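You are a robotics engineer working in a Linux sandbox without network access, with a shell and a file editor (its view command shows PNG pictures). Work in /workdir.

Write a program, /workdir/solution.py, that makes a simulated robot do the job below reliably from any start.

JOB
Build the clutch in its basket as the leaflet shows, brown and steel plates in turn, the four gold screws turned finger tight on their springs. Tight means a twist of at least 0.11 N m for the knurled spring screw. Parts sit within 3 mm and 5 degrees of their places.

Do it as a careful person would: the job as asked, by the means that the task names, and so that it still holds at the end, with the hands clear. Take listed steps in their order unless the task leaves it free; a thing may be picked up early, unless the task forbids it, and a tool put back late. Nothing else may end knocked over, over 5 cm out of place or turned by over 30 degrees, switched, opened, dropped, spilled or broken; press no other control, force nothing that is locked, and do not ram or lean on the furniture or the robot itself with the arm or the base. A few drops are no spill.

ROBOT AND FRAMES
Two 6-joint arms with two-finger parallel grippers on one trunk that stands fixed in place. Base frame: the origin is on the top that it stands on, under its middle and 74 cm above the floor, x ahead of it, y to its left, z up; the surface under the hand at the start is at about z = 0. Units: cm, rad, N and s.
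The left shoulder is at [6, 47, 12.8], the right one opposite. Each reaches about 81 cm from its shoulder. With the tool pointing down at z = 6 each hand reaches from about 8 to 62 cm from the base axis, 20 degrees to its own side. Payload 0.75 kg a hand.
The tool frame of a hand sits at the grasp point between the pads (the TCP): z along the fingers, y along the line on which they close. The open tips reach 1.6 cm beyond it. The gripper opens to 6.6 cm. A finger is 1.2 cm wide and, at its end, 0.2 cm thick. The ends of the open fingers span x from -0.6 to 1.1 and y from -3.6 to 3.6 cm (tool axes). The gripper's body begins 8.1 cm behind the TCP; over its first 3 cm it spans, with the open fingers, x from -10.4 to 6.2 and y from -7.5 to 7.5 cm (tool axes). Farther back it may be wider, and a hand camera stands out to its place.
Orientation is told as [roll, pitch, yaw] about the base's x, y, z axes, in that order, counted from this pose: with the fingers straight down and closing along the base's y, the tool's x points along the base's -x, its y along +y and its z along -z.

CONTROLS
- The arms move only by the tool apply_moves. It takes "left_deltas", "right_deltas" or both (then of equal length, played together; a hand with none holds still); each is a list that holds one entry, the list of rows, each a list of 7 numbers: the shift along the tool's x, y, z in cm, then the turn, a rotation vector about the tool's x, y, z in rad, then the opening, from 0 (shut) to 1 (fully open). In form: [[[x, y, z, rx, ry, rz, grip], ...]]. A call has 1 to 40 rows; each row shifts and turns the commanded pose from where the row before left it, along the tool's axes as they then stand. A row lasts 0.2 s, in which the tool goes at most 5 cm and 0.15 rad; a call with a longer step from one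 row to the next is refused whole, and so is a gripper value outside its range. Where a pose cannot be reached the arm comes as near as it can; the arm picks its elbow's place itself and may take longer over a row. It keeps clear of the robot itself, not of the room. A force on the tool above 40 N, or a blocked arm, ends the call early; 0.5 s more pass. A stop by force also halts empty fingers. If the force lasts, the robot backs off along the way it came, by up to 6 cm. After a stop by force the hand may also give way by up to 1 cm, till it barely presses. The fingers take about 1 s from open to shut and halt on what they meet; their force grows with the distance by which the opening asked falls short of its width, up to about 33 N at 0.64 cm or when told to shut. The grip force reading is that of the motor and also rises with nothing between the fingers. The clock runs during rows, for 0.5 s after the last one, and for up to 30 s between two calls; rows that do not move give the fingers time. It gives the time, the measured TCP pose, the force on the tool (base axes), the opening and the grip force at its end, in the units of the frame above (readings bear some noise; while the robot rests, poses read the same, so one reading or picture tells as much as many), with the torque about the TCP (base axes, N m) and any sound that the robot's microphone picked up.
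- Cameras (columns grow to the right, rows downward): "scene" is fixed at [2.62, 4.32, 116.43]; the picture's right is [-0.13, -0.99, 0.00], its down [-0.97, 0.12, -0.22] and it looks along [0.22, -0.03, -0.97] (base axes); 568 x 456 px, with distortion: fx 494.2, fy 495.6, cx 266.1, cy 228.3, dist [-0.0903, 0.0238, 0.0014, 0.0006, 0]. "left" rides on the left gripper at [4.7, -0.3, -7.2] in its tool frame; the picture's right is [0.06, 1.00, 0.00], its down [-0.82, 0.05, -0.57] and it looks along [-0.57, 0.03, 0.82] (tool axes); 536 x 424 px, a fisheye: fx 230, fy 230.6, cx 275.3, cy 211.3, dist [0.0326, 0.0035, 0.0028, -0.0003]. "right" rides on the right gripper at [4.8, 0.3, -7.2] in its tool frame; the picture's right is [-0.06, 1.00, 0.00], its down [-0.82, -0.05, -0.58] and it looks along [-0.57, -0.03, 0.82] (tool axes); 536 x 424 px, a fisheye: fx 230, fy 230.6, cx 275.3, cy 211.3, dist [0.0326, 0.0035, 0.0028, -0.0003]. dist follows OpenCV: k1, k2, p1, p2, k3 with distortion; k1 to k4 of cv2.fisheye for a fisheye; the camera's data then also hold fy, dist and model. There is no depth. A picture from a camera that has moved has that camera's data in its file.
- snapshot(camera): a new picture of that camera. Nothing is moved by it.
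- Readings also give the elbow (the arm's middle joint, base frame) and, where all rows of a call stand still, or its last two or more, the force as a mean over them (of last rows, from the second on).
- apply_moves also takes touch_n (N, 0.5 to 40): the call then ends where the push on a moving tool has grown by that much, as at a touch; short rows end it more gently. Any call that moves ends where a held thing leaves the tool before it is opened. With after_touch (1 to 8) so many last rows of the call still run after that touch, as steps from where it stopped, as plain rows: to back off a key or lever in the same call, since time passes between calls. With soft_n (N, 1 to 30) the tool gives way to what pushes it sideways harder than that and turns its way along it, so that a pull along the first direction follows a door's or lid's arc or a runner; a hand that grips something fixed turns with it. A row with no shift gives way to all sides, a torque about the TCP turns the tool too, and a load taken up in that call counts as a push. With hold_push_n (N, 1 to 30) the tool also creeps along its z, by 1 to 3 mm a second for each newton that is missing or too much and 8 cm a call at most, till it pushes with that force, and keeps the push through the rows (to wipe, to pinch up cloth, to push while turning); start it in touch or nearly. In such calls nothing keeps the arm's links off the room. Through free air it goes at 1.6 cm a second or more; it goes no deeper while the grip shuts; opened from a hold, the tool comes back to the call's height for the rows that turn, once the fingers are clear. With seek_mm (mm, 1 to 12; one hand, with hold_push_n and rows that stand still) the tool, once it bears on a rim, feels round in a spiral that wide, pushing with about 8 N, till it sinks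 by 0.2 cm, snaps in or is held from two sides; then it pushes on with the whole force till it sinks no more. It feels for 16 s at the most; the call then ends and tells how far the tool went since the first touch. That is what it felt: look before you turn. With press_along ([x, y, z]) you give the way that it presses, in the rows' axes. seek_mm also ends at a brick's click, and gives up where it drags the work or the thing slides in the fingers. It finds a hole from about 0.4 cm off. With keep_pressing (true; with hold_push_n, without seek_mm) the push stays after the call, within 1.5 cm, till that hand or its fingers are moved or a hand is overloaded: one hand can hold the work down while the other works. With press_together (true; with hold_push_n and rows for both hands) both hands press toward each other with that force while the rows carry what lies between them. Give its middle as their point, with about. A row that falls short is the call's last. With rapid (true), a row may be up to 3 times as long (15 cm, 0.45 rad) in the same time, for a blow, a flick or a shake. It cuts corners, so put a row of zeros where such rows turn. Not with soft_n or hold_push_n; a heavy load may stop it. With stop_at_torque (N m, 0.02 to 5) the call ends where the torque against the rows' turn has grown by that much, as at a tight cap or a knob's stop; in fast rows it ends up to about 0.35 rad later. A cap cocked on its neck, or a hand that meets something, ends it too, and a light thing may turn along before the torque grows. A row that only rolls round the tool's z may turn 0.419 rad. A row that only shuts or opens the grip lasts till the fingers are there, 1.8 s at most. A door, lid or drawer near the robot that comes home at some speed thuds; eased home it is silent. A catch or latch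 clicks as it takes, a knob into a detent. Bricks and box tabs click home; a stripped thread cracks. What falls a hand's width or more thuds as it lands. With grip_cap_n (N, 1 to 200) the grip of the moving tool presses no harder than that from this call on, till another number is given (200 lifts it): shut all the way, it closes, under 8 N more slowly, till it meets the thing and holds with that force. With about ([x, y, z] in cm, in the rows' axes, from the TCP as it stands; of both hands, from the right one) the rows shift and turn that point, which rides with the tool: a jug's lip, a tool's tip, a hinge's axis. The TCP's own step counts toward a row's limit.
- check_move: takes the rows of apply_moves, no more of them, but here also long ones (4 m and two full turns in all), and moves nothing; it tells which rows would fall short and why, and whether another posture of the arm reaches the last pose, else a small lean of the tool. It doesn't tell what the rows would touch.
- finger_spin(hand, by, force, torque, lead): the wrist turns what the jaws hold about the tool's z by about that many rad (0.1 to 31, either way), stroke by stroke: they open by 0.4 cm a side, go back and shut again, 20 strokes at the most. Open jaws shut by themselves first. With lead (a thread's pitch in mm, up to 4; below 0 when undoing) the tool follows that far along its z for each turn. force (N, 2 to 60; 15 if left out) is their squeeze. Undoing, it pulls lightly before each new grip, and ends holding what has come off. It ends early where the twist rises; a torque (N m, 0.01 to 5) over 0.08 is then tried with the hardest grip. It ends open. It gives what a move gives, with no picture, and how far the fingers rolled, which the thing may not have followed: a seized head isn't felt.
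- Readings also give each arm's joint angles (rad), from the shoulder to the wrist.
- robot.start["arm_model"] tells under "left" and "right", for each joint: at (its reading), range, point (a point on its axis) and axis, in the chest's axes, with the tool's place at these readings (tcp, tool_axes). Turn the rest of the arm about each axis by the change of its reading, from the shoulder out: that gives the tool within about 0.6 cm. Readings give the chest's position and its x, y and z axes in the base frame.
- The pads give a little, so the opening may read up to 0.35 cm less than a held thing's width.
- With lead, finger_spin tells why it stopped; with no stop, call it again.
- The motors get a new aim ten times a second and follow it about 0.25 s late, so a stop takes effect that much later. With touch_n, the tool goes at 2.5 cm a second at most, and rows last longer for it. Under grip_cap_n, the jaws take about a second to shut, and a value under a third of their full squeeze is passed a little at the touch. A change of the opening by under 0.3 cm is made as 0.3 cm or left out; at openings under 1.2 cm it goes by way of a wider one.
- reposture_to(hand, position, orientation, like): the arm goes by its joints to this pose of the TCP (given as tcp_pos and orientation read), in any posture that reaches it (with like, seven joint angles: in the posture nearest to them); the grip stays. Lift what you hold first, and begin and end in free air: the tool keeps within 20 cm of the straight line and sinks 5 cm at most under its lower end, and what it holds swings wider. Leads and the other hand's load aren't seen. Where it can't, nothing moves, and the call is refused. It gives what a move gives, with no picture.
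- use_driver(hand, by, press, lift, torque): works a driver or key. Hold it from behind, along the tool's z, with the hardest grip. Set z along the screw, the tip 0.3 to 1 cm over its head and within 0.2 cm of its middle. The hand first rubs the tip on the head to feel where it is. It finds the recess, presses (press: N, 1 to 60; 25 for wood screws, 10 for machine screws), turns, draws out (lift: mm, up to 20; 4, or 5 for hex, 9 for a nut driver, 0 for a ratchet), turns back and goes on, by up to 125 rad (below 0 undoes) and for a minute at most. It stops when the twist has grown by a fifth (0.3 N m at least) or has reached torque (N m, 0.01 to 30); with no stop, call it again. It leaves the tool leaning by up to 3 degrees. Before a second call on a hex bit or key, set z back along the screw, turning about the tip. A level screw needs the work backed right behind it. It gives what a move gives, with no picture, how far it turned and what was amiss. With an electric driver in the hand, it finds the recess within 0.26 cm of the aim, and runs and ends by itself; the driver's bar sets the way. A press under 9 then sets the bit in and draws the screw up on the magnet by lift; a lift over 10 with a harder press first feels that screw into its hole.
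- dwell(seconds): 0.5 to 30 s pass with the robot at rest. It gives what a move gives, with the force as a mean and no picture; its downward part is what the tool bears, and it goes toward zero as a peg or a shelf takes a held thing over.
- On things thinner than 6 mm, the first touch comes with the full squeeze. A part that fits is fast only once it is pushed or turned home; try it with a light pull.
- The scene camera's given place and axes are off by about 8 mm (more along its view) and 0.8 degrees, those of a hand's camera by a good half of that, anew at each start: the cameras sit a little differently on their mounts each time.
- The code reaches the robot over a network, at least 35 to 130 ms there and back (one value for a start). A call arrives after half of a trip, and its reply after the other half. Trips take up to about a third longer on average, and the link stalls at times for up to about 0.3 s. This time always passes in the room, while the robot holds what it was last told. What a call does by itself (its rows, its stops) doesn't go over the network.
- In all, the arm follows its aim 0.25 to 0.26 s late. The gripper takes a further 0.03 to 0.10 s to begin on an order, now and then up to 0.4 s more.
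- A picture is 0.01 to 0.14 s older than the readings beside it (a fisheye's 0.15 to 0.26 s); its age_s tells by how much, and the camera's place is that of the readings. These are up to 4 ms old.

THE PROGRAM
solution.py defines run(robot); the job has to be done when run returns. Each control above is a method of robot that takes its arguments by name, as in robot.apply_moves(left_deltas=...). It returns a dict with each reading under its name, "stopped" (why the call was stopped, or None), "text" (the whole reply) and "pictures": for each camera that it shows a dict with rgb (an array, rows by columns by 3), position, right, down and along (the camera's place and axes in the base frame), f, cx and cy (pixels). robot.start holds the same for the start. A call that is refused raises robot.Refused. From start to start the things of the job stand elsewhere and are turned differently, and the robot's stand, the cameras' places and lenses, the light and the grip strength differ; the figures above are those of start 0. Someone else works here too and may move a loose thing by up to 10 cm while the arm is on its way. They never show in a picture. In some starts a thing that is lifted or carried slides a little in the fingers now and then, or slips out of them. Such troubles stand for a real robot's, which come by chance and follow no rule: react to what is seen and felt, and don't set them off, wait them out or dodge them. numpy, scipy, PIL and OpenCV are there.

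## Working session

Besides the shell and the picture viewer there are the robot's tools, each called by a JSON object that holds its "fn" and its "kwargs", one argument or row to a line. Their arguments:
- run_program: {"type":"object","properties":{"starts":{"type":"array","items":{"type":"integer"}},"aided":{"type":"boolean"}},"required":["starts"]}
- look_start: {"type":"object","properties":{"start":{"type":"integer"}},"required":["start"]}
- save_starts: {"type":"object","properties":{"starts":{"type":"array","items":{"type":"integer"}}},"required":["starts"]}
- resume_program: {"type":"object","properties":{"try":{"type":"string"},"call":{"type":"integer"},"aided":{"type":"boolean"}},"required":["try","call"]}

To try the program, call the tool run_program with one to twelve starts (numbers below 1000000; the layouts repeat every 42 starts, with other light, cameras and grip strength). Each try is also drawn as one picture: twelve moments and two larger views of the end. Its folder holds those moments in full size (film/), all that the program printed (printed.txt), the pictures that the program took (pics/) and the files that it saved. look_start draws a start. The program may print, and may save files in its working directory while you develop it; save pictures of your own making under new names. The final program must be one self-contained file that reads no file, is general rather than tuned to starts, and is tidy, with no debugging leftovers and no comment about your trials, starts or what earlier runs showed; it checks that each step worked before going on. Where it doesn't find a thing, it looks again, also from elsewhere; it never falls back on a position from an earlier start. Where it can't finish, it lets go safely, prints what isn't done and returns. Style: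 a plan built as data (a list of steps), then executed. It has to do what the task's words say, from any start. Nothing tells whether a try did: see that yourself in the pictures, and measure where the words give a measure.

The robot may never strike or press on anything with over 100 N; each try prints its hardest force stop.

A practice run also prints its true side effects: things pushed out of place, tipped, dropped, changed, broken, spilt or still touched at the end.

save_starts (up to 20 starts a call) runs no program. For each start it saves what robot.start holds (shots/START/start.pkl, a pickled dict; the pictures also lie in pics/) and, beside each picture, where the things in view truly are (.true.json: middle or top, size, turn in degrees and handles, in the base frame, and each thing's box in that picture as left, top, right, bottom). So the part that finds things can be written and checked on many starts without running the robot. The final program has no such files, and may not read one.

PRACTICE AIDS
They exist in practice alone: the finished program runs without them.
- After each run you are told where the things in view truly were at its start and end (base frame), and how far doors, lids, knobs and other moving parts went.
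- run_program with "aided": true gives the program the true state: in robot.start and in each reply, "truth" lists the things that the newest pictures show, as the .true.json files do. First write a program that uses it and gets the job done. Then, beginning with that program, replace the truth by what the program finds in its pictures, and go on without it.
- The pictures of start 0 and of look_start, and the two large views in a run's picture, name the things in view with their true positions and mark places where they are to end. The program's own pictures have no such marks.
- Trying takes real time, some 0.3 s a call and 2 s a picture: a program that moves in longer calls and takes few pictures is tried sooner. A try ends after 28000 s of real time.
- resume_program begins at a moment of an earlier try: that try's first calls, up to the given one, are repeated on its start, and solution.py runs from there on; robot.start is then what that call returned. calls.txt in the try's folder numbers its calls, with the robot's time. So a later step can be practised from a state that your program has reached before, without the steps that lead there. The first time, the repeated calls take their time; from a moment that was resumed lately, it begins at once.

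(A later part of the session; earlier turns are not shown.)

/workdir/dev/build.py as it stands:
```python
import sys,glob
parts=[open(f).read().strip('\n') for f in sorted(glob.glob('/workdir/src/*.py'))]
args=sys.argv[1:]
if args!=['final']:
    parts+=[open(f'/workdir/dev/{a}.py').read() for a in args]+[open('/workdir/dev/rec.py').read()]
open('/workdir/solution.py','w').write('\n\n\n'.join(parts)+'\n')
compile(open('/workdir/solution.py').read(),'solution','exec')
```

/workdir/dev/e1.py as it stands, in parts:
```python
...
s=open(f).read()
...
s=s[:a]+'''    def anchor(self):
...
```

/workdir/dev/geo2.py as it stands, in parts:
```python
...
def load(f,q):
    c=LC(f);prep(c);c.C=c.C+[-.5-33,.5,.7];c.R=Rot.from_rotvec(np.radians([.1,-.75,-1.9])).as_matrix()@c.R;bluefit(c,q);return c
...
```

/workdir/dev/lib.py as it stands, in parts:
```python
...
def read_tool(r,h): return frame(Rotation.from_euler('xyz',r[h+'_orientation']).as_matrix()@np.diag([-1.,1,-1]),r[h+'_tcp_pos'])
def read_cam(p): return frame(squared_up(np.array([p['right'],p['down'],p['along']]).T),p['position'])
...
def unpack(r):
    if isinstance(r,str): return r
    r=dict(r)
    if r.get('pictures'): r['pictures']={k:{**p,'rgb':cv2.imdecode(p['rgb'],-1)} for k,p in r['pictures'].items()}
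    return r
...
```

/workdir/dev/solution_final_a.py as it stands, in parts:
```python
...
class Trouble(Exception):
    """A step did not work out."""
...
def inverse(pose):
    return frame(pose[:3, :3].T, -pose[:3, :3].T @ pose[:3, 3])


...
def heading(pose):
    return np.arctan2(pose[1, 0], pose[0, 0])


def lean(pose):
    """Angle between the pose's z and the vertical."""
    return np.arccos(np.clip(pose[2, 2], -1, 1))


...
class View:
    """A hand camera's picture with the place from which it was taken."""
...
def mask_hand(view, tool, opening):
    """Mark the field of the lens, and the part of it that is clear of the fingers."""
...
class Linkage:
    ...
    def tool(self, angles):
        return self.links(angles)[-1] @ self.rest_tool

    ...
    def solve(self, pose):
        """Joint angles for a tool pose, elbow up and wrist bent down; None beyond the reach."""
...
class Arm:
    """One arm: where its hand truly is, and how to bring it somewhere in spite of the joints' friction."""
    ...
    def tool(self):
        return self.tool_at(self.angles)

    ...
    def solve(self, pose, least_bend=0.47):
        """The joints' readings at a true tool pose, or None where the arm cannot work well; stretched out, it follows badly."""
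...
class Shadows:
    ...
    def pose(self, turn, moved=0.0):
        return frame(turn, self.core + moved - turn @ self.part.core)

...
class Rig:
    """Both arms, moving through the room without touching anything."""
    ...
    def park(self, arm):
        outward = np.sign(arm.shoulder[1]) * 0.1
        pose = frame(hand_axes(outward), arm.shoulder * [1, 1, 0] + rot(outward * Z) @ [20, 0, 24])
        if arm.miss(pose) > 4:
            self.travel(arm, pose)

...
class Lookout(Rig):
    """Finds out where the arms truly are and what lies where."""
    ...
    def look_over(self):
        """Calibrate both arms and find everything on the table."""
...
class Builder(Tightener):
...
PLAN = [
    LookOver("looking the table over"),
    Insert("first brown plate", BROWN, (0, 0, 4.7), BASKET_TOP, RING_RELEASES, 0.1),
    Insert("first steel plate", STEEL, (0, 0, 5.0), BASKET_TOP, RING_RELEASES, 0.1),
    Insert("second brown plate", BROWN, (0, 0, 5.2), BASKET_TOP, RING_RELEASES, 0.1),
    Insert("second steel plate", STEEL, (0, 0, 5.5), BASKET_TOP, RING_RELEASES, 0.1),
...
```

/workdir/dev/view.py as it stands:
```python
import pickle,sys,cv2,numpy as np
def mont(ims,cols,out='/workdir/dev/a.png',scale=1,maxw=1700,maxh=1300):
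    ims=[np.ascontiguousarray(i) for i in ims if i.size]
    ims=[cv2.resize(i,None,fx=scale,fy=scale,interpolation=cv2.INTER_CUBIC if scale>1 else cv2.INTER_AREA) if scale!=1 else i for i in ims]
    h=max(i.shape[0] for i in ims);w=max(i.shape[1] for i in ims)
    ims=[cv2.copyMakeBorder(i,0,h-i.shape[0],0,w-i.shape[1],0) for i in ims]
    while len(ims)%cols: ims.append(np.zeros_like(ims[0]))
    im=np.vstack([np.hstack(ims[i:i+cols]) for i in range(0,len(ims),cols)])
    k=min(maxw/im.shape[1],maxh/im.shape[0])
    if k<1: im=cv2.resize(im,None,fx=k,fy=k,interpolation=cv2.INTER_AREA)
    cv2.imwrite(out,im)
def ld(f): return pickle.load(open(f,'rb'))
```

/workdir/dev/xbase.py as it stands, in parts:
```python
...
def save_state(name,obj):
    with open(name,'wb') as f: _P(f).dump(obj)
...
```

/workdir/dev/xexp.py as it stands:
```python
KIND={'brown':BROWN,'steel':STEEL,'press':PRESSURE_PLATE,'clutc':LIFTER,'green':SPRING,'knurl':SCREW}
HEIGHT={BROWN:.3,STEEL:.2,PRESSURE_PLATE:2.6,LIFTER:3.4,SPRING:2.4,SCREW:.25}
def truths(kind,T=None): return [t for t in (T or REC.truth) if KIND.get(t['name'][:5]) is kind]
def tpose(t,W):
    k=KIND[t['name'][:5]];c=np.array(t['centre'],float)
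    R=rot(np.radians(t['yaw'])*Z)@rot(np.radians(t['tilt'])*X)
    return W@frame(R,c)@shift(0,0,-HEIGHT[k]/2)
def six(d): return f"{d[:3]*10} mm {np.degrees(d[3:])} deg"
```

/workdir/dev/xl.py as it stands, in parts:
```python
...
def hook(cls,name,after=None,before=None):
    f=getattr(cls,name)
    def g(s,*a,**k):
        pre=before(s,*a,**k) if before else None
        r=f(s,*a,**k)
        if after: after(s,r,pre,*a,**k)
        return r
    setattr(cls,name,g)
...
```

View /workdir/runs/050_start35290/film.png

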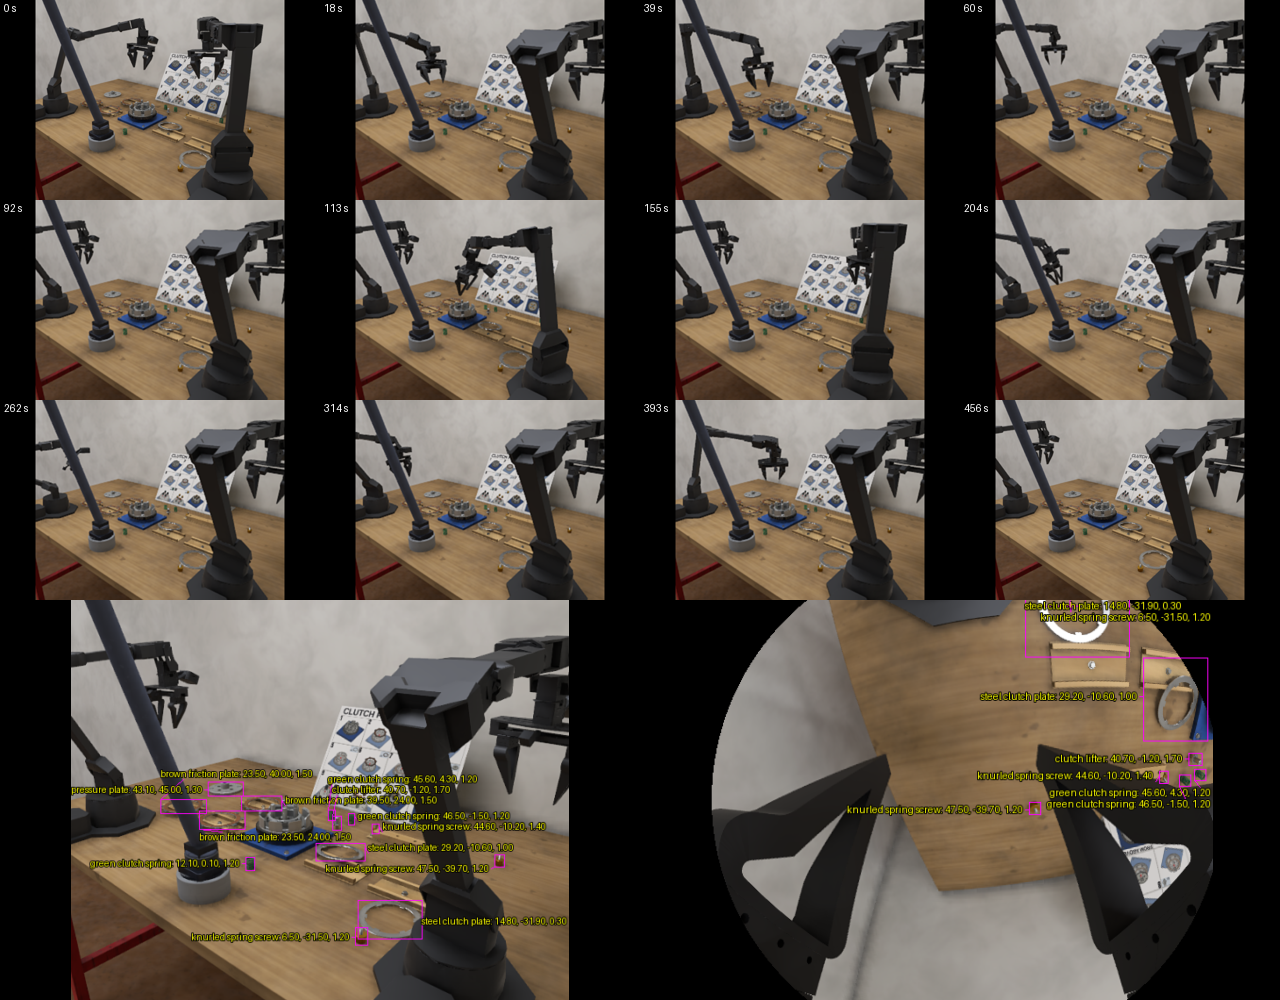

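```bash
cd /workdir; ls runs/050_start35290 runs/050_start35290/pics | head -150; head -c 3000 runs/050_start35290/calls.txt; cat dev/lib.py dev/rec.py dev/xbase.py
```

```text
runs/050_start35290:
calls.txt
film
film.png
pics
printed.txt
solution.py

runs/050_start35290/pics:
000_left.json
000_left.png
000_right.json
000_right.png
000_scene.json
000_scene.png
001_right.json
001_right.png
002_left.json
002_left.png
008_left.json
008_left.png
012_left.json
012_left.png
015_left.json
015_left.png
019_left.json
019_left.png
024_left.json
024_left.png
027_left.json
027_left.png
031_left.json
031_left.png
035_left.json
035_left.png
036_left.json
036_left.png
040_left.json
040_left.png
043_left.json
043_left.png
047_left.json
047_left.png
050_left.json
050_left.png
054_left.json
054_left.png
057_left.json
057_left.png
061_left.json
061_left.png
064_left.json
064_left.png
068_left.json
068_left.png
072_left.json
072_left.png
075_left.json
075_left.png
082_right.json
082_right.png
085_right.json
085_right.png
089_right.json
089_right.png
092_right.json
092_right.png
096_right.json
096_right.png
099_right.json
099_right.png
103_right.json
103_right.png
106_right.json
106_right.png
107_right.json
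107_right.png
111_right.json
111_right.png
114_right.json
114_right.png
117_right.json
117_right.png
121_right.json
121_right.png
124_right.json
124_right.png
128_right.json
128_right.png
131_right.json
131_right.png
134_right.json
134_right.png
138_right.json
138_right.png
141_right.json
141_right.png
144_right.json
144_right.png
151_left.json
151_left.png
154_left.json
154_left.png
161_left.json
161_left.png
165_left.json
165_left.png
170_left.json
170_left.png
174_left.json
174_left.png
180_left.json
180_left.png
183_left.json
183_left.png
189_left.json
189_left.png
192_left.json
192_left.png
198_left.json
198_left.png
201_left.json
201_left.png
207_left.json
207_left.png
210_left.json
210_left.png
216_left.json
216_left.png
219_left.json
219_left.png
224_left.json
224_left.png
228_left.json
228_left.png
233_left.json
233_left.png
237_left.json
237_left.png
243_left.json
243_left.png
247_left.json
247_left.png
252_left.json
252_left.png
256_left.json
256_left.png
261_left.json
261_left.png
265_left.json
1 0.4 s snapshot
2 0.4 s snapshot
3 2.5 s reposture_to
4 5.5 s apply_moves
5 6.3 s reposture_to
6 9.3 s apply_moves
7 9.3 s snapshot
8 10.2 s reposture_to
9 13.0 s apply_moves
10 13.1 s snapshot
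11 14.1 s reposture_to
12 17.2 s apply_moves
13 17.3 s snapshot
14 18.2 s reposture_to
15 22.6 s apply_moves
16 22.6 s snapshot
17 23.6 s reposture_to
18 28.9 s apply_moves
19 29.0 s snapshot
20 29.9 s reposture_to
21 32.9 s apply_moves
22 33.0 s snapshot
23 34.0 s reposture_to
24 38.2 s apply_moves
25 38.2 s snapshot
26 39.2 s reposture_to
27 41.4 s apply_moves
28 41.4 s snapshot
29 42.1 s snapshot
30 43.0 s reposture_to
31 47.4 s apply_moves
32 47.4 s snapshot
33 48.2 s reposture_to
34 50.0 s apply_moves
35 50.0 s snapshot
36 50.8 s reposture_to
37 53.0 s apply_moves
38 53.0 s snapshot
39 53.8 s reposture_to
40 57.0 s apply_moves
41 57.1 s snapshot
42 57.9 s reposture_to
43 60.4 s apply_moves
44 60.5 s snapshot
45 61.3 s reposture_to
46 63.0 s apply_moves
47 63.1 s snapshot
48 63.9 s reposture_to
49 66.9 s apply_moves
50 66.9 s snapshot
51 67.7 s reposture_to
52 71.7 s apply_moves
53 71.8 s snapshot
54 72.5 s reposture_to
55 76.1 s apply_moves
56 76.2 s snapshot
57 77.0 s reposture_to
58 81.0 s apply_moves
59 81.0 s snapshot
60 81.8 s reposture_to
61 85.0 s apply_moves
62 85.0 s snapshot
63 85.8 s reposture_to
64 92.2 s apply_moves
65 93.1 s reposture_to
66 98.0 s apply_moves
67 98.1 s snapshot
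68 99.0 s reposture_to
69 100.5 s apply_moves
70 100.6 s snapshot
71 101.5 s reposture_to
72 103.5 s apply_moves
73 103.5 s snapshot
74 104.4 s reposture_to
75 106.6 s apply_moves
76 106.7 s snapshot
77 107.6 s reposture_to
78 113.0 s apply_moves
79 113.0 s snapshot
80 114.0 s reposture_to
81 115.8 s apply_moves
82 115.9 s snapshot
83 116.8 s reposture_to
84 124.6 s apply_moves
85 124.6 s snapshot
86 125.5 s reposture_to
87 129.0 s apply_moves
88 129.1 s snapshot
89 129.6 s snapshot
90 130.4 s reposture_to
91 136.8 s apply_moves
92 136.8 s snapshot
93 137.6 s reposture_to
94 139.4 s apply_moves
95 139.4 s snapshot
96 140.2 s reposture_to
97 142.2 s apply_moves
98 142.2 s snapshot
99 143.0 s reposture_to
100 145.8 s apply_moves
101 145.9 s snapshot
102 146.7 s reposture_to
103 149.6 s apply_moves
104 149.7 s snapshot
105 150.5 s reposture_to
106 155.1 s apply_moves
107 155.2 s snapshot
108 155.9 s reposture_to
109 158.5 s apply_moves
110 158.6 s snapshot
111 159.4 s reposture_to
112 161.1 s apply_moves
113 161.2 s snapshot
114 162.0 s reposture_to
115 168.3 s apply_moves
116 168.4 s snapshot
117 169.2 s reposture_to
118 172.4 s apply_moves
119 172.4 s snapshot
120 173.2 s reposture_to
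121 175.0 s apply_moves
122 175.0 s snapshot
123 193.5 s reposture_to
124 199.9 s apply_moves
125 200.9 s reposture_to
126 203.9 s apply_moves
127 203.9 s snapshot
128 204.8 s reposture_to
129 208.6 s apply_moves
130 208.7 s snapshot
131 215.6 s reposture_to
132 216.7 s apply_moves
133 217.5 s reposture_to
134 218.7 s apply_moves
135 223.2 s apply_moves
136 223.3 s snapshot
137 224.1import glob,pickle,sys,json,time
sys.path.insert(0,'/workdir/dev')
from view import mont,ld
for _f in sorted(glob.glob(__import__('os').environ.get('SRC','/workdir/src')+'/*.py')): exec(compile(open(_f).read(),_f,'exec'),globals())
np.set_printoptions(precision=3,suppress=True,linewidth=160)
def read_tool(r,h): return frame(Rotation.from_euler('xyz',r[h+'_orientation']).as_matrix()@np.diag([-1.,1,-1]),r[h+'_tcp_pos'])
def read_cam(p): return frame(squared_up(np.array([p['right'],p['down'],p['along']]).T),p['position'])
def overlay(v,pts,sc=3,pad=12,gam=.8,cols=((0,255,0),(255,0,255),(0,255,255),(255,255,0))):
    im=cv2.resize((255*np.clip(v.rgb[:,:,::-1]/255.,0,1)**gam).astype(np.uint8),None,fx=sc,fy=sc,interpolation=cv2.INTER_CUBIC)
    if not isinstance(pts,list): pts=[pts]
    al=[]
    for k,P in enumerate(pts):
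        if not len(P): continue
        uv=v.project(P);al.append(uv)
        for p in (uv+.5)*sc-.5: cv2.circle(im,tuple(np.round(p).astype(int)),1,cols[k%len(cols)],-1)
    if pad is None or not al: return im[::-1,::-1]
    uv=np.vstack(al);a=np.maximum((uv.min(0)-pad)*sc,0).astype(int);b=((uv.max(0)+pad)*sc).astype(int)
    return im[a[1]:b[1],a[0]:b[0]][::-1,::-1]
def unpack(r):
    if isinstance(r,str): return r
    r=dict(r)
    if r.get('pictures'): r['pictures']={k:{**p,'rgb':cv2.imdecode(p['rgb'],-1)} for k,p in r['pictures'].items()}
    return r
class EndOfReplay(BaseException): pass
class Replay:
    class Refused(Exception): pass
    def __init__(s,d,stop=None):
        d=sorted(glob.glob(f'/workdir/runs/{d}*'))[0] if '/' not in d else d
        st,s.log=ld(d+'/rec.pkl'); s.start=unpack(st); s.i=0; s.stop=stop; s.truth=s.start.get('truth'); s.t=0; s.dir=d
    def __getattr__(s,name):
        def call(**kw):
            if s.i>=len(s.log) or s.i==s.stop: raise EndOfReplay()
            n,k,r=s.log[s.i]
            if n!=name or (k.keys()!=kw.keys()) or k.get('camera')!=kw.get('camera'): raise EndOfReplay(f'diverged at {s.i}: {n} vs {name}')
            s.i+=1
            if isinstance(r,str): raise s.Refused(r)
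            s.t=r.get('t',s.t)
            if r.get('truth'): s.truth=r['truth']
            return unpack(r)
        return call
def bgr(v,gam=.8): return (255*np.clip(v.rgb[::-1,::-1,::-1]/255.,0,1)**gam).astype(np.uint8)
def load_views(d):
    out={}
    for k,x in ld(sorted(glob.glob(f'/workdir/runs/{d}*'))[0]+'/views.pkl').items():
        v=View.__new__(View);v.__dict__.update(x);v.layers={};v.rgb=v.rgb.astype(np.float32);v.clear=v.field=v.clear.astype(np.float32);v.opening=0;out[k]=v
    return out
def ortho(v,x0,x1,y0,y1,z,res=.05,gam=.8):
    g=np.stack(np.meshgrid(np.arange(x1,x0,-res),np.arange(y1,y0,-res),[z],indexing='ij'),-1)[:,:,0]
    im=v.sample(v.rgb,v.project(g),cv2.INTER_CUBIC);return (255*np.clip(im[:,:,::-1]/255.,0,1)**gam).astype(np.uint8)
exec(open('/workdir/dev/xbase.py').read());exec(open('/workdir/dev/xexp.py').read())
NAMED={p.name:p for p in PARTS};NAMED.update(Clutch=CLUTCH,Rest=REST,Rack=RACK,Leaflet=LEAFLET)
class Run:
    def __init__(s,d):
        s.dir=sorted(glob.glob(f'/workdir/runs/{d}*'))[0];s.meta=ld(s.dir+'/meta.pkl');s.start,s.log=ld(s.dir+'/rec.pkl')
        from truth import things
        s.s=int(s.dir.split('start')[1].split('_')[0])%42;br=[t['centre'] for t in things(s.s) if 'brown' in t['name']]
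        c=[p for n,p,_ in s.meta[-1]['things'] if n=='Clutch'][0];s.clutch=c;c=c@yawed(wrapped(heading(c),np.pi/2)-heading(c));s.W=c@shift(-min(t[0] for t in br)-4.5,19-min(t[1] for t in br),0)
    def view(s,i):
        m=s.meta[i];r=s.log[m['call']][2] if m['call']>=0 and s.log[m['call']][0]=='snapshot' else s.start
        v=View(unpack(r)['pictures'][m['side']],m['pose'],m['white']);v.tool,v.angles=m['tool'],m['angles'];mask_hand(v,v.tool,m['opening']);v.m=m;v.index=i;return v
    def things(s,i,built=None): return [Thing(NAMED[n],p) for n,p,b in s.meta[i]['things'] if n in NAMED and built in(None,b)]
    def truth(s,i,part,near):
        T=truths(part,s.meta[i]['truth']);t=min(T,key=lambda t:np.linalg.norm(carry(s.W,t['centre'])-near));return carry(s.W,t['centre']),t
def pts(v,part,pose,others=()): return np.vstack([carry(pose,e.points) for e,_ in outline_of(part,others)(v,pose)])
def crop(v,centre,P,half=45,sc=4,gam=.7,mask=False):
    im=overlay(v,P,sc,None,gam)[::-1,::-1]
    if mask: im=im.copy();im[...,2][cv2.resize(v.clear,None,fx=sc,fy=sc)<.5]+=40
    c=(v.project(centre)*sc).astype(int);h=half*sc
    im=cv2.copyMakeBorder(np.ascontiguousarray(im),h,h,h,h,0);return im[c[1]:c[1]+2*h,c[0]:c[0]+2*h][::-1,::-1]
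# ---- dev recorder
import pickle as _pk, time as _time
class Recorder:
    def __init__(s,robot):
        s._r=robot; s.start=robot.start; s.Refused=robot.Refused; s.log=[]; s.truth=robot.start.get('truth'); s.t=0
    @staticmethod
    def pack(r):
        r=dict(r)
        if r.get('pictures'):
            r['pictures']={k:{**p,'rgb':cv2.imencode('.png',p['rgb'])[1]} for k,p in r['pictures'].items()}
        return r
    def __getattr__(s,name):
        def call(**kw):
            try: r=getattr(s._r,name)(**kw)
            except s.Refused as e:
                s.log.append((name,kw,str(e))); raise
            s.log.append((name,kw,s.pack(r))); s.t=r.get('t',s.t)
            if r.get('truth'): s.truth=r['truth']
            return r
        return call
    def save(s): _pk.dump((s.pack(s.start),s.log),open('rec.pkl','wb'))
_run=run
def run(robot):
    global REC
    np.set_printoptions(precision=2,suppress=True,linewidth=170)
    REC=r=Recorder(robot)
    try: _run(r)
    finally: r.save(); print('calls',len(r.log),'pics',sum(l[0]=='snapshot' for l in r.log),'cpu',round(_time.process_time()))
import pickle
VIEWS={}
def keep(name,v): VIEWS[name]=v; return v
def dump():
    pickle.dump({k:dict(v.__dict__,rgb=v.rgb.astype(np.float16),clear=v.clear>0,layers={}) for k,v in VIEWS.items()},open('views.pkl','wb'))
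def truth_to_world(robot,clutch):
    br=[t['centre'] for t in robot.start['truth'] if 'brown' in t['name']]
    return clutch@shift(-min(t[0] for t in br)-4.5,19-min(t[1] for t in br),0)
class _P(pickle.Pickler):
    def persistent_id(s,o):
        if type(o).__name__ in('Recorder','Replay','Fake'): return ('robot',)
        if isinstance(o,type) and 'Refus' in o.__name__: return ('g','Trouble')
        if isinstance(o,type) and globals().get(o.__name__) is o and o.__module__==Arm.__module__: return ('g',o.__name__)
        if isinstance(o,Shape):
            for k,v in globals().items():
                if v is o: return ('g',k)
def save_state(name,obj):
    with open(name,'wb') as f: _P(f).dump(obj)
def load_state(name,robot):
    class U(pickle.Unpickler):
        def persistent_load(s,p): return robot if p[0]=='robot' else globals()[p[1]]
    return U(open(name,'rb')).load()
```

```bash
cd /workdir; cat runs/050_start35290/pics/008_left.json; echo; cat runs/050_start35290/pics/000_left.json | head -50; ls runs/050_start35290/pics/*.png | wc -l; cat dev/view.py; cat dev/xl.py | head -80; cat dev/xexp.py | head -60; ls runs | grep -E "start(10|35290)" ; python -c "print(35290%42)"
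```

```text
{"position": [23.18, 11.77, 29.81], "right": [0.8681, 0.4963, -0.0071], "down": [0.3436, -0.5906, 0.7301], "along": [0.3582, -0.6363, -0.6832], "f": 230.0, "cx": 275.3, "cy": 211.3, "fy": 230.6, "dist": [0.0326, 0.0035, 0.0028, -0.0003], "model": "fisheye", "age_s": 0.219}
{"position": [28.82, 10.93, 31.87], "right": [-0.0557, 0.9982, 0.0203], "down": [0.8243, 0.0346, 0.565], "along": [0.5633, 0.0483, -0.8248], "f": 230.0, "cx": 275.3, "cy": 211.3, "fy": 230.6, "dist": [0.0326, 0.0035, 0.0028, -0.0003], "model": "fisheye", "age_s": 0.216}71
import pickle,sys,cv2,numpy as np
def mont(ims,cols,out='/workdir/dev/a.png',scale=1,maxw=1700,maxh=1300):
    ims=[np.ascontiguousarray(i) for i in ims if i.size]
    ims=[cv2.resize(i,None,fx=scale,fy=scale,interpolation=cv2.INTER_CUBIC if scale>1 else cv2.INTER_AREA) if scale!=1 else i for i in ims]
    h=max(i.shape[0] for i in ims);w=max(i.shape[1] for i in ims)
    ims=[cv2.copyMakeBorder(i,0,h-i.shape[0],0,w-i.shape[1],0) for i in ims]
    while len(ims)%cols: ims.append(np.zeros_like(ims[0]))
    im=np.vstack([np.hstack(ims[i:i+cols]) for i in range(0,len(ims),cols)])
    k=min(maxw/im.shape[1],maxh/im.shape[0])
    if k<1: im=cv2.resize(im,None,fx=k,fy=k,interpolation=cv2.INTER_AREA)
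    cv2.imwrite(out,im)
def ld(f): return pickle.load(open(f,'rb'))
# ---- dev logging hooks
import os,traceback,copy
LOG=open('log.txt','w',buffering=1);META=[];CUR={}
def log(*a): print(f'[{len(REC.log)+CUR.get("off",0)} v{len(META)-1}]',*a,file=LOG)
def hook(cls,name,after=None,before=None):
    f=getattr(cls,name)
    def g(s,*a,**k):
        pre=before(s,*a,**k) if before else None
        r=f(s,*a,**k)
        if after: after(s,r,pre,*a,**k)
        return r
    setattr(cls,name,g)
def s6(d): return '('+' '.join(f'{x:.1f}' for x in d[:3]*10)+' mm|'+' '.join(f'{x:.1f}' for x in np.degrees(d[3:]))+')'
def TW():
    B=CUR['B'];c=B.world.clutch.pose;c=c@yawed(wrapped(heading(c),np.pi/2)-heading(c))
    if 'O' not in CUR:
        import json;s=int(os.getcwd().split('start')[-1].split('/')[0].split('_')[0])%42;T={}
        for cam in['scene','left','right']:
            for t in json.load(open(f'/workdir/shots/{s}/pics/000_{cam}.true.json'))['things']: T[t['name'],tuple(t['centre'])]=t
        br=[t['centre'] for t in T.values() if 'brown' in t['name']];CUR['O']=shift(-min(t[0] for t in br)-4.5,19-min(t[1] for t in br),0)
    return c@CUR['O']
def vs_truth(part,pose):
    T=truths(part) if REC.truth else []
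    if not T: return ''
    m=HEIGHT[part]/2*Z;W=TW();t=min(T,key=lambda t:np.linalg.norm(carry(W,t['centre'])-carry(pose,m)))
    return f"truth err {np.round((carry(pose,m)-carry(W,t['centre']))*10,1)} tilt {t['tilt']}/{np.degrees(lean(pose)):.0f} yaw {t['yaw']:.0f}"
def _view(s,v,pre):
    B=CUR.get('B')
    META.append(dict(call=len(REC.log)-1,side=s.side,pose=v.pose,tool=v.tool,angles=v.angles,white=s.white,opening=s.opening,held=s.held,load=s.load and s.load.shape.name,truth=REC.truth,
        things=B and [(getattr(t.shape,'name',type(t.shape).__name__),t.pose.copy(),t in B.world.built) for t in B.world.things]));v.index=len(META)-1
hook(Arm,'look',_view)
FITS=[]
_fe=fit_edges
def fit_edges(*a,**k):
    f=_fe(*a,**k);FITS.append(f);del FITS[:-40];return f
_rf=refit
RF=[]
def refit(view,thing,*a):
    f=_rf(view,thing,*a);RF.append(f);META[view.index].setdefault('fits',[]).append((thing.shape.name,thing.pose,f.pose,f.support));return f
_lo=locate
def locate(views,part,guess,others,finely=True):
    r=_lo(views,part,guess,others,finely)
    if finely: log('locate',part.name,np.round(carry(r[0],part.core),1),'score %.2f'%r[1],vs_truth(part,r[0]));META[-1]['located']=(part.name,r[0])
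    return r
_ff=find_fallen
def find_fallen(views,part,low,high,others):
    r=_ff(views,part,low,high,others);META[-1]['fallen']=(part.name,[v.index for v in views],low,high,r)
    log('fallen',part.name,len(views),'views','score %.2f'%r[1],*([] if r[0] is None else [np.round(carry(inverse(CUR['B'].world.clutch.pose)@r[0],part.core),1),vs_truth(part,r[0])]))
    return r
def clr(*a,**k): RF.clear()
def sups(): return (' '.join(f'{f.support:.2f}' for f in RF) if len(RF)<9 else f'[{len(RF)}] max {max(f.support for f in RF):.2f}')+f' n{RF[0].count}'
hook(Lookout,'note_parts',lambda s,r,p,*a:log('loose',[(t.shape.name[:6],*np.round(t.core,1).tolist()) for t in s.world.loose if t.shape in a[3]],'fixtures',[type(t.shape).__name__ for t in s.world.fixtures[3:]]))
hook(Handler,'spot',lambda s,r,p,arm,t,*d:log('spot',s6(difference(p,t.pose)),sups(),vs_truth(t.shape,t.pose)),lambda s,arm,t,*d:(clr(),t.pose)[1])
hook(Handler,'grasp',lambda s,r,p,t,k:log('grasp',k.arm.side,'w',k.arm.opening,'of',round(k.grip.width,2),'miss',s6(difference(t.pose@k.pose,k.arm.tool))))
hook(Handler,'check_hold',lambda s,r,p,arm,v:log('hold',s6(difference(inverse(p)@frame(at=PAD),inverse(arm.held)@frame(at=PAD))),'w',arm.opening,sups(),vs_truth(arm.load.shape,arm.tool@arm.held)),lambda s,arm,v:(clr(),arm.held)[1])
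hook(Handler,'pick',None,lambda s,t,k:log('PICK',t.shape.name,k.arm.side,np.round(t.core,1),'slope %.2f'%slope(t.pose@k.pose),'upper',k.grip.upper,'table',k.grip.on_table,'open',round(k.opening,1)))
hook(Handler,'hand_over',None,lambda s,g,p,k:log('HAND OVER at',np.round(p[:3,3]),'axis',np.round(p[:3,2],1)))
hook(Handler,'put_down',None,lambda s,a,p:log('PUT DOWN at',np.round(p[:3,3],1),'lean %.2f'%lean(p)))
def _sc(s,r,p,v,*m):
    META[v.index]['clutch']=r;CUR['c']=r;a=[a for a in s.arms if a.load]
    log(' clutch',s6(difference(s.world.clutch.pose,r)),'%.2f/%.2f n%d'%(FITS[-2].support,FITS[-1].support,FITS[-1].count),*(['part at',s6(difference(r@CUR['step'].at(0),a[0].tool@a[0].held))] if a else []))
hook(Fitter,'sight_clutch',lambda s,r,p,v,*m,**k:_sc(s,r,p,v))
hook(Fitter,'insert',None,lambda s,a,st,turn:(CUR.update(turn=turn),log('INSERT',a.side,'slope %.2f'%slope(st.at(0)@turn@inverse(a.held)))))
hook(Fitter,'lower',lambda s,r,*a:log('lowered',r))
hook(Fitter,'settled',lambda s,r,p,v,st,least:log('settled',r is not None and s6(difference(st.at(st.seat[2]),r)),sups(),r is not None and vs_truth(st.part,s.world.clutch.pose@r)),clr)
hook(Arm,'press',lambda s,r,p,*a,**k:log('press',s6(difference(p,s.tool)),REC.log[-2][2]['stopped'] and REC.log[-2][2]['stopped'][28:70]),lambda s,*a,**k:s.tool)
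def _yaw(arm):
    S=[t for t in truths(SCREW) if t['centre'][2]>8] if REC.truth else []
    return min(S,key=lambda t:np.linalg.norm(carry(TW(),t['centre'])-carry(arm.tool,TIP)))['yaw'] if S else 0
hook(Tightener,'stroke',lambda s,r,p,arm,pose,*a,**k:log('stroke made %d res %d tw %.2f'%(np.degrees(r[0]),r[1],r[2]),'turned',int((p-_yaw(arm)+40)%360-40),'gf',max(l[2][arm.side+'_gripper_force'] for l in REC.log[-4:]),'off',np.round((carry(arm.tool,TIP)-carry(pose,TIP))*10,1),arm.reply.get('sound') or ''),lambda s,arm,*a,**k:_yaw(arm))
hook(Arm,'anchor',lambda s,r,p:p[0] or (s.anchored and np.abs(carry(s.tool,TIP)-p[1]).max()<.15) or log('anchor',s.side,s.anchored,'moved',np.round((carry(s.tool,TIP)-p[1])*10,1)),lambda s:(s.anchored,carry(s.tool,TIP)))
def _mv(s,r,p,pose,within=.3,tries=3,*a,**k):
    if tries>1: MOVES.append((within,tries,len(REC.log)-p,r))
MOVES=[]
hook(Arm,'move',_mv,lambda *a,**k:len(REC.log))
hook(Planner,'route',lambda s,r,p,*a:log('route',round(r[0],1),r[1] and r[1].__name__))
def _co(s,step):
    CUR['step']=step;n=len(REC.log)+CUR.get('off',0);log('=====',step.name,'t',REC.t,'cpu',round(_time.process_time()))
    save_state(f'state{PLAN.index(step):02d}_{n}.pkl',s)
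hook(Builder,'carry_out',None,_co)
KIND={'brown':BROWN,'steel':STEEL,'press':PRESSURE_PLATE,'clutc':LIFTER,'green':SPRING,'knurl':SCREW}
HEIGHT={BROWN:.3,STEEL:.2,PRESSURE_PLATE:2.6,LIFTER:3.4,SPRING:2.4,SCREW:.25}
def truths(kind,T=None): return [t for t in (T or REC.truth) if KIND.get(t['name'][:5]) is kind]
def tpose(t,W):
    k=KIND[t['name'][:5]];c=np.array(t['centre'],float)
    R=rot(np.radians(t['yaw'])*Z)@rot(np.radians(t['tilt'])*X)
    return W@frame(R,c)@shift(0,0,-HEIGHT[k]/2)
def six(d): return f"{d[:3]*10} mm {np.degrees(d[3:])} deg"
027_start10
050_start35290
10
```

```bash
cd /workdir; cat > dev/xstop.py <<'E'
def _stop(s,step):
    if PLAN.index(step)>=2: raise Trouble('dev stop')
hook(Builder,'carry_out',None,_stop)
Builder.MOST_SETBACKS=1
E
sed -n 80,140p dev/xl.py; python dev/build.py xbase xexp xl xstop
```

```text
hook(Builder,'carry_out',None,_co)
_T=Trouble.__init__
def _ti(s,m): _T(s,m);log('TROUBLE',m,'in',[f.name for f in traceback.extract_stack()[-6:-1]],sups() if RF else '')
Trouble.__init__=_ti
_bi=Builder.__init__
def _b(s,*a): _bi(s,*a);CUR['B']=s
Builder.__init__=_b
_run0=run
def run(robot):
    try:
        if RESUME:
            f,last=RESUME;f=__import__('glob').glob(f'/workdir/runs/{f}*')[0];B=CUR['B']=load_state(f,robot);k=int(f.split('state')[1][:2]);CUR['off']=int(f.split('_')[-1][:-4])
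            for a in B.arms: a.note(robot.start)
            try:
                for step in PLAN[k:last]: B.carry_out(step)
            except Trouble as t: print('STOP',t)
            B.clear_hands()
        else: _run0(robot)
    finally:
        pickle.dump(META,open('meta.pkl','wb'));log('END t',REC.t,'moves',len(MOVES),'calls/move %.2f'%np.mean([m[2] for m in MOVES]),'missed',sum(not m[3] for m in MOVES));print('t',REC.t,'MB',__import__('resource').getrusage(0).ru_maxrss//1024)
RESUME=None
```

{"fn": "run_program", "kwargs": {
  "starts": [35290],
  "aided": true
}}

```text
start 35290: the program ran to its end; ended at 267 s after 172 calls; force stops 0; side effects: none; picture: runs/051_start35290/film.png
truly, at the start (base frame, cm): brown friction plate middle [23.5, 24.0, 1.5], turned -90.0 degrees; steel clutch plate middle [29.2, -10.6, 1.0], turned -90.0 degrees; brown friction plate middle [23.5, 40.0, 1.5], turned -90.0 degrees; steel clutch plate middle [14.8, -31.9, 0.3], turned -61.0 degrees; brown friction plate middle [39.5, 24.0, 1.5], turned -90.0 degrees; clutch lifter middle [40.7, -1.2, 1.7], turned -5.0 degrees; pressure plate middle [43.1, 45.0, 1.3], turned 142.0 degrees; green clutch spring middle [45.6, 4.3, 1.2], turned -155.0 degrees; green clutch spring middle [46.5, -1.5, 1.2], turned -153.0 degrees; green clutch spring middle [48.3, -26.2, 1.2], turned 104.0 degrees; green clutch spring middle [12.1, 0.1, 1.2], turned 160.0 degrees; knurled spring screw middle [44.6, -10.2, 1.4], turned 167.0 degrees; knurled spring screw middle [47.5, -39.7, 1.2], turned -106.0 degrees; knurled spring screw middle [6.5, -31.5, 1.2], turned 146.0 degrees; knurled spring screw middle [47.3, -30.8, 1.2], turned 161.0 degrees; leaflet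 middle [62.9, -2.8, 13.3], turned -90.0 degrees
truly, at the end (base frame, cm): brown friction plate middle [28.0, 5.0, 4.8], turned 180.0 degrees; steel clutch plate middle [29.2, -10.6, 1.0], turned -90.0 degrees; brown friction plate middle [23.5, 40.0, 1.5], turned -90.0 degrees; steel clutch plate middle [14.8, -31.9, 0.3], turned -61.0 degrees; brown friction plate middle [39.5, 24.0, 1.5], turned -90.0 degrees; clutch lifter middle [40.7, -1.2, 1.7], turned -5.0 degrees; pressure plate middle [43.1, 45.0, 1.3], turned 142.0 degrees; green clutch spring middle [45.6, 4.3, 1.2], turned -155.0 degrees; green clutch spring middle [46.5, -1.5, 1.2], turned -153.0 degrees; green clutch spring middle [12.1, 0.1, 1.2], turned 160.0 degrees; knurled spring screw middle [44.6, -10.2, 1.4], turned 167.0 degrees; knurled spring screw middle [47.5, -39.7, 1.2], turned -106.0 degrees; knurled spring screw middle [6.5, -31.5, 1.2], turned 146.0 degrees
Stopped: dev stop. Not done: first steel plate, second brown plate, second steel plate, third brown plate, lifter, pressure plate, spring 1, spring 2, spring 3, spring 4, screw 1, tightening screw 1, screw 2, tightening screw 2, screw 3, tightening screw 3, screw 4, tightening screw 4.
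t 266.9 MB 548
calls 172 pics 53 cpu 30
```

```bash
cd /workdir; cat runs/051_start35290/log.txt | cut -c1-400 | head -30; cd dev; cat > replay_pics.py <<'E'
from lib import *
import os
class Fake:
    class Refused(Exception): pass
    def __init__(s,start,d):
        s.start=start;s.files=[f for f in sorted(glob.glob(d+'/pics/*.png')) if not os.path.basename(f).startswith('000')];s.i=0
def setup(start,d):
    R=Fake(start,d)
    nominal={h:inverse(read_tool(start,h))@read_cam(start['pictures'][h]) for h in('left','right')}
    def look(s):
        f=R.files[R.i];R.i+=1
        assert s.side in os.path.basename(f),(f,s.side)
        p=json.load(open(f[:-4]+'.json'));p['rgb']=cv2.imread(f)[:,:,::-1].copy()
        s.angles=s.linkage.solve(read_cam(p)@inverse(nominal[s.side]))
        v=View(p,s.tool@s.mount,s.white);v.angles=s.angles;mask_hand(v,s.tool,s.opening);v.file=f
        return v
    Arm.look=look
    def travel(s,arm,pose): arm.angles=arm.solve(pose)
    Rig.travel=travel
    Arm.send=lambda *a,**k:None
    return R
if __name__=='__main__':
    start=unpack(ld('/workdir/runs/051_start35290/rec.pkl')[0])
    R=setup(start,'/workdir/runs/050_start35290')
    B=Builder(R,[s.part for s in PLAN if isinstance(s,Insert)])
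    sv=Lookout.survey
    def survey(s,arm):
        i=R.i
        n=0
        while arm.side in os.path.basename(R.files[R.i+n]) and n<11: n+=1
        print('survey from',os.path.basename(R.files[i]),n)
        B.travel(arm,arm.tool)
        vs=[arm.look() for _ in range(n+1) if arm.side in os.path.basename(R.files[R.i])]
        return vs[1:]
    Lookout.survey=survey
    B.look_over()
    print(os.path.basename(R.files[R.i]))
    for t in B.world.things+B.world.forbidden: print(getattr(t.shape,'name',type(t.shape).__name__),t.pose[:3,3],round(np.degrees(heading(t.pose))),round(np.degrees(lean(t.pose))))
    for a in B.arms: print(a.side,a.errors,a.mount[:3,3])
    B.park(B.arms[0])
    save_state('/tmp/b35290.pkl',B)
E
python replay_pics.py
```

```text
[0 v-1] ===== looking the table over t 0 cpu 1
[122 v41] loose [('pressu', 42.4, 45.5, 0.6), ('brown ', 39.0, 24.5, 1.5), ('brown ', 23.0, 24.3, 1.5), ('brown ', 22.9, 40.2, 1.3), ('steel ', 14.9, -31.7, 0.3), ('steel ', 28.9, -10.2, 1.0), ('spring', 45.2, 4.8, 1.3), ('spring', 48.3, -25.6, 1.1), ('spring', 46.2, -1.0, 1.3), ('spring', 11.9, 0.4, 1.3), ('screw', 44.2, -9.6, 1.2), ('screw', 6.6, -31.2, 1.2), ('screw', 47.2, -30.2, 1.2), ('screw
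[122 v41] ===== first brown plate t 176.9 cpu 25
[125 v41] anchor left True moved [-2.1  1.  -0.9]
[130 v43] locate brown plate [23.  24.3  1.5] score 0.89 truth err [ 0.2 -0.2  0.1] tilt 0/0 yaw -90
[130 v43] route 0.9 direct
[130 v43] PICK brown plate left [23.  24.3  1.5] slope 0.00 upper True table False open 3.6
[134 v44] spot (-0.3 0.5 0.1 mm|0.2 0.2 0.1) 0.85 0.86 n129 truth err [-0.2  0.3  0.2] tilt 0/0 yaw -90
[140 v44] grasp left w 1.87 of 1.97 miss (-0.4 -0.9 0.3 mm|-0.7 0.1 0.1)
[142 v45] hold (-0.1 0.1 -1.0 mm|1.6 2.1 -0.2) w 1.87 [9] max 0.85 n97 truth err [0.6 0.4 0.8] tilt 0/3 yaw -90
[142 v45] INSERT left slope 0.04
[144 v46] hold (0.1 0.0 -0.3 mm|0.1 -0.3 0.1) w 1.87 [9] max 0.80 n97 truth err [0.1 0.2 0.5] tilt 2/0 yaw -179
[144 v46]  clutch (0.0 -0.0 -0.1 mm|-0.0 -0.0 0.0) 0.89/0.89 n288 part at (3.1 0.2 110.2 mm|0.2 -0.2 0.6)
[149 v47] hold (0.6 -0.3 1.3 mm|-1.9 -2.2 0.2) w 1.87 [9] max 0.82 n95 truth err [-0.1 -0.6  0.5] tilt 3/3 yaw 180
[149 v47]  clutch (-0.0 -0.2 -0.1 mm|-0.1 -0.1 -0.0) 0.88/0.88 n234 part at (0.0 -0.5 72.1 mm|2.4 2.0 -0.0)
[156 v48] hold (-0.8 0.7 0.3 mm|0.3 0.7 -0.5) w 1.87 [9] max 0.87 n95 truth err [0.2 0.1 1.1] tilt 1/1 yaw 180
[156 v48]  clutch (0.1 -0.2 -0.5 mm|-0.1 -0.1 -0.0) 0.92/0.92 n221 part at (0.2 -0.9 74.0 mm|-1.2 -0.5 -0.6)
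[158 v49] hold (0.8 -0.7 -0.5 mm|-0.2 -0.9 0.5) w 1.87 [9] max 0.84 n95 truth err [ 0.1 -0.4  0.4] tilt 1/0 yaw -180
[158 v49]  clutch (-0.1 -0.0 0.1 mm|-0.1 -0.1 -0.1) 0.91/0.91 n219 part at (0.3 -0.5 71.8 mm|-0.2 -0.1 0.5)
[162 v50] hold (0.0 0.0 0.1 mm|-0.0 0.1 0.0) w 1.87 [9] max 0.84 n95 truth err [-0.  -0.8  0. ] tilt 1/0 yaw 180
[162 v50]  clutch (-0.2 -0.2 0.2 mm|-0.1 -0.0 -0.1) 0.91/0.91 n227 part at (0.2 0.3 73.3 mm|0.0 -0.1 0.2)
[165 v51] hold (-0.3 -0.1 0.1 mm|-0.1 0.3 -0.1) w 1.87 [9] max 0.77 n95 truth err [ 0.3 -0.4  0.2] tilt 0/0 yaw 180
[165 v51]  clutch (0.1 0.1 0.0 mm|-0.0 -0.1 -0.1) 0.93/0.94 n219 part at (0.3 1.5 69.7 mm|0.5 0.2 -0.3)
[165 v51] lowered True
[171 v52]  clutch (0.0 -0.1 0.2 mm|-0.1 -0.1 -0.0) 0.91/0.91 n349
[171 v52] settled (0.0 0.2 -0.4 mm|-0.2 -0.2 -0.4) 0.84 0.83 0.70 0.54 0.56 0.48 0.43 n108 truth err [0.  0.2 0.1] tilt 0/0 yaw 180
[171 v52] TROUBLE dev stop in ['run', 'run', 'run', 'g', '_stop'] 0.84 0.83 0.70 0.54 0.56 0.48 0.43 n108
[172 v52] END t 266.9 moves 7 calls/move 2.86 missed 2
survey from 036_left.png 11
survey from 107_right.png 11
151_left.png
Clutch [27.68   5.331  0.   ] 0 0
Shape [0. 0. 0.] 0 0
Shape [  6.01 -47.     0.  ] 0 0
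Shape [ 6.01 47.    0.  ] 0 0
Leaflet [52.903 -2.251  0.   ] 0 0
Rest [ 23.364 -29.647   0.   ] 0 0
Rest [ 23.287 -13.689   0.   ] 0 0
Rest [22.983 24.314  0.   ] 0 0
Rest [38.99  24.424  0.   ] 0 0
Rest [22.91  40.283  0.   ] 0 0
Rack [ 42.429 -21.492   0.   ] 0 0
pressure plate [42.407 45.499 -0.052] 52 0
brown plate [38.987 24.456  1.224] 0 0
brown plate [22.982 24.326  1.257] 0 0
brown plate [22.931 40.29   1.223] 1 1
steel plate [ 14.769 -31.708   0.161] 29 2
steel plate [ 28.914 -10.172   0.811] 61 9
spring [ 48.2   -25.715  -0.07 ] 0 0
spring [45.2    4.8    0.015] 0 0
spring [46.2   -1.085  0.015] 0 0
spring [11.885  0.4    0.1  ] 0 0
screw [44.331 -9.808  1.701] 119 162
screw [ 47.145 -30.285   1.75 ] 180 180
screw [ 47.26  -39.115   1.75 ] 180 180
screw [  6.465 -31.366   1.505] -14 108
lifter [40.485 -0.77   0.08 ] 0 0
Shape [0. 0. 0.] 0 0
right [ 0.034 -0.011  0.    -0.09  -0.003 -0.036 -0.073  0.592  0.14  -0.006  0.011  0.002 -0.138  0.074 -0.025 -0.002 -0.002 -0.   ] [ 4.175  0.493 -6.888]
left [ 0.    -0.004  0.011 -0.03   0.022  0.026  0.     0.     0.258 -0.001  0.004 -0.     0.024  0.016  0.075  0.001 -0.001 -0.   ] [ 4.558 -0.182 -6.91 ]
```

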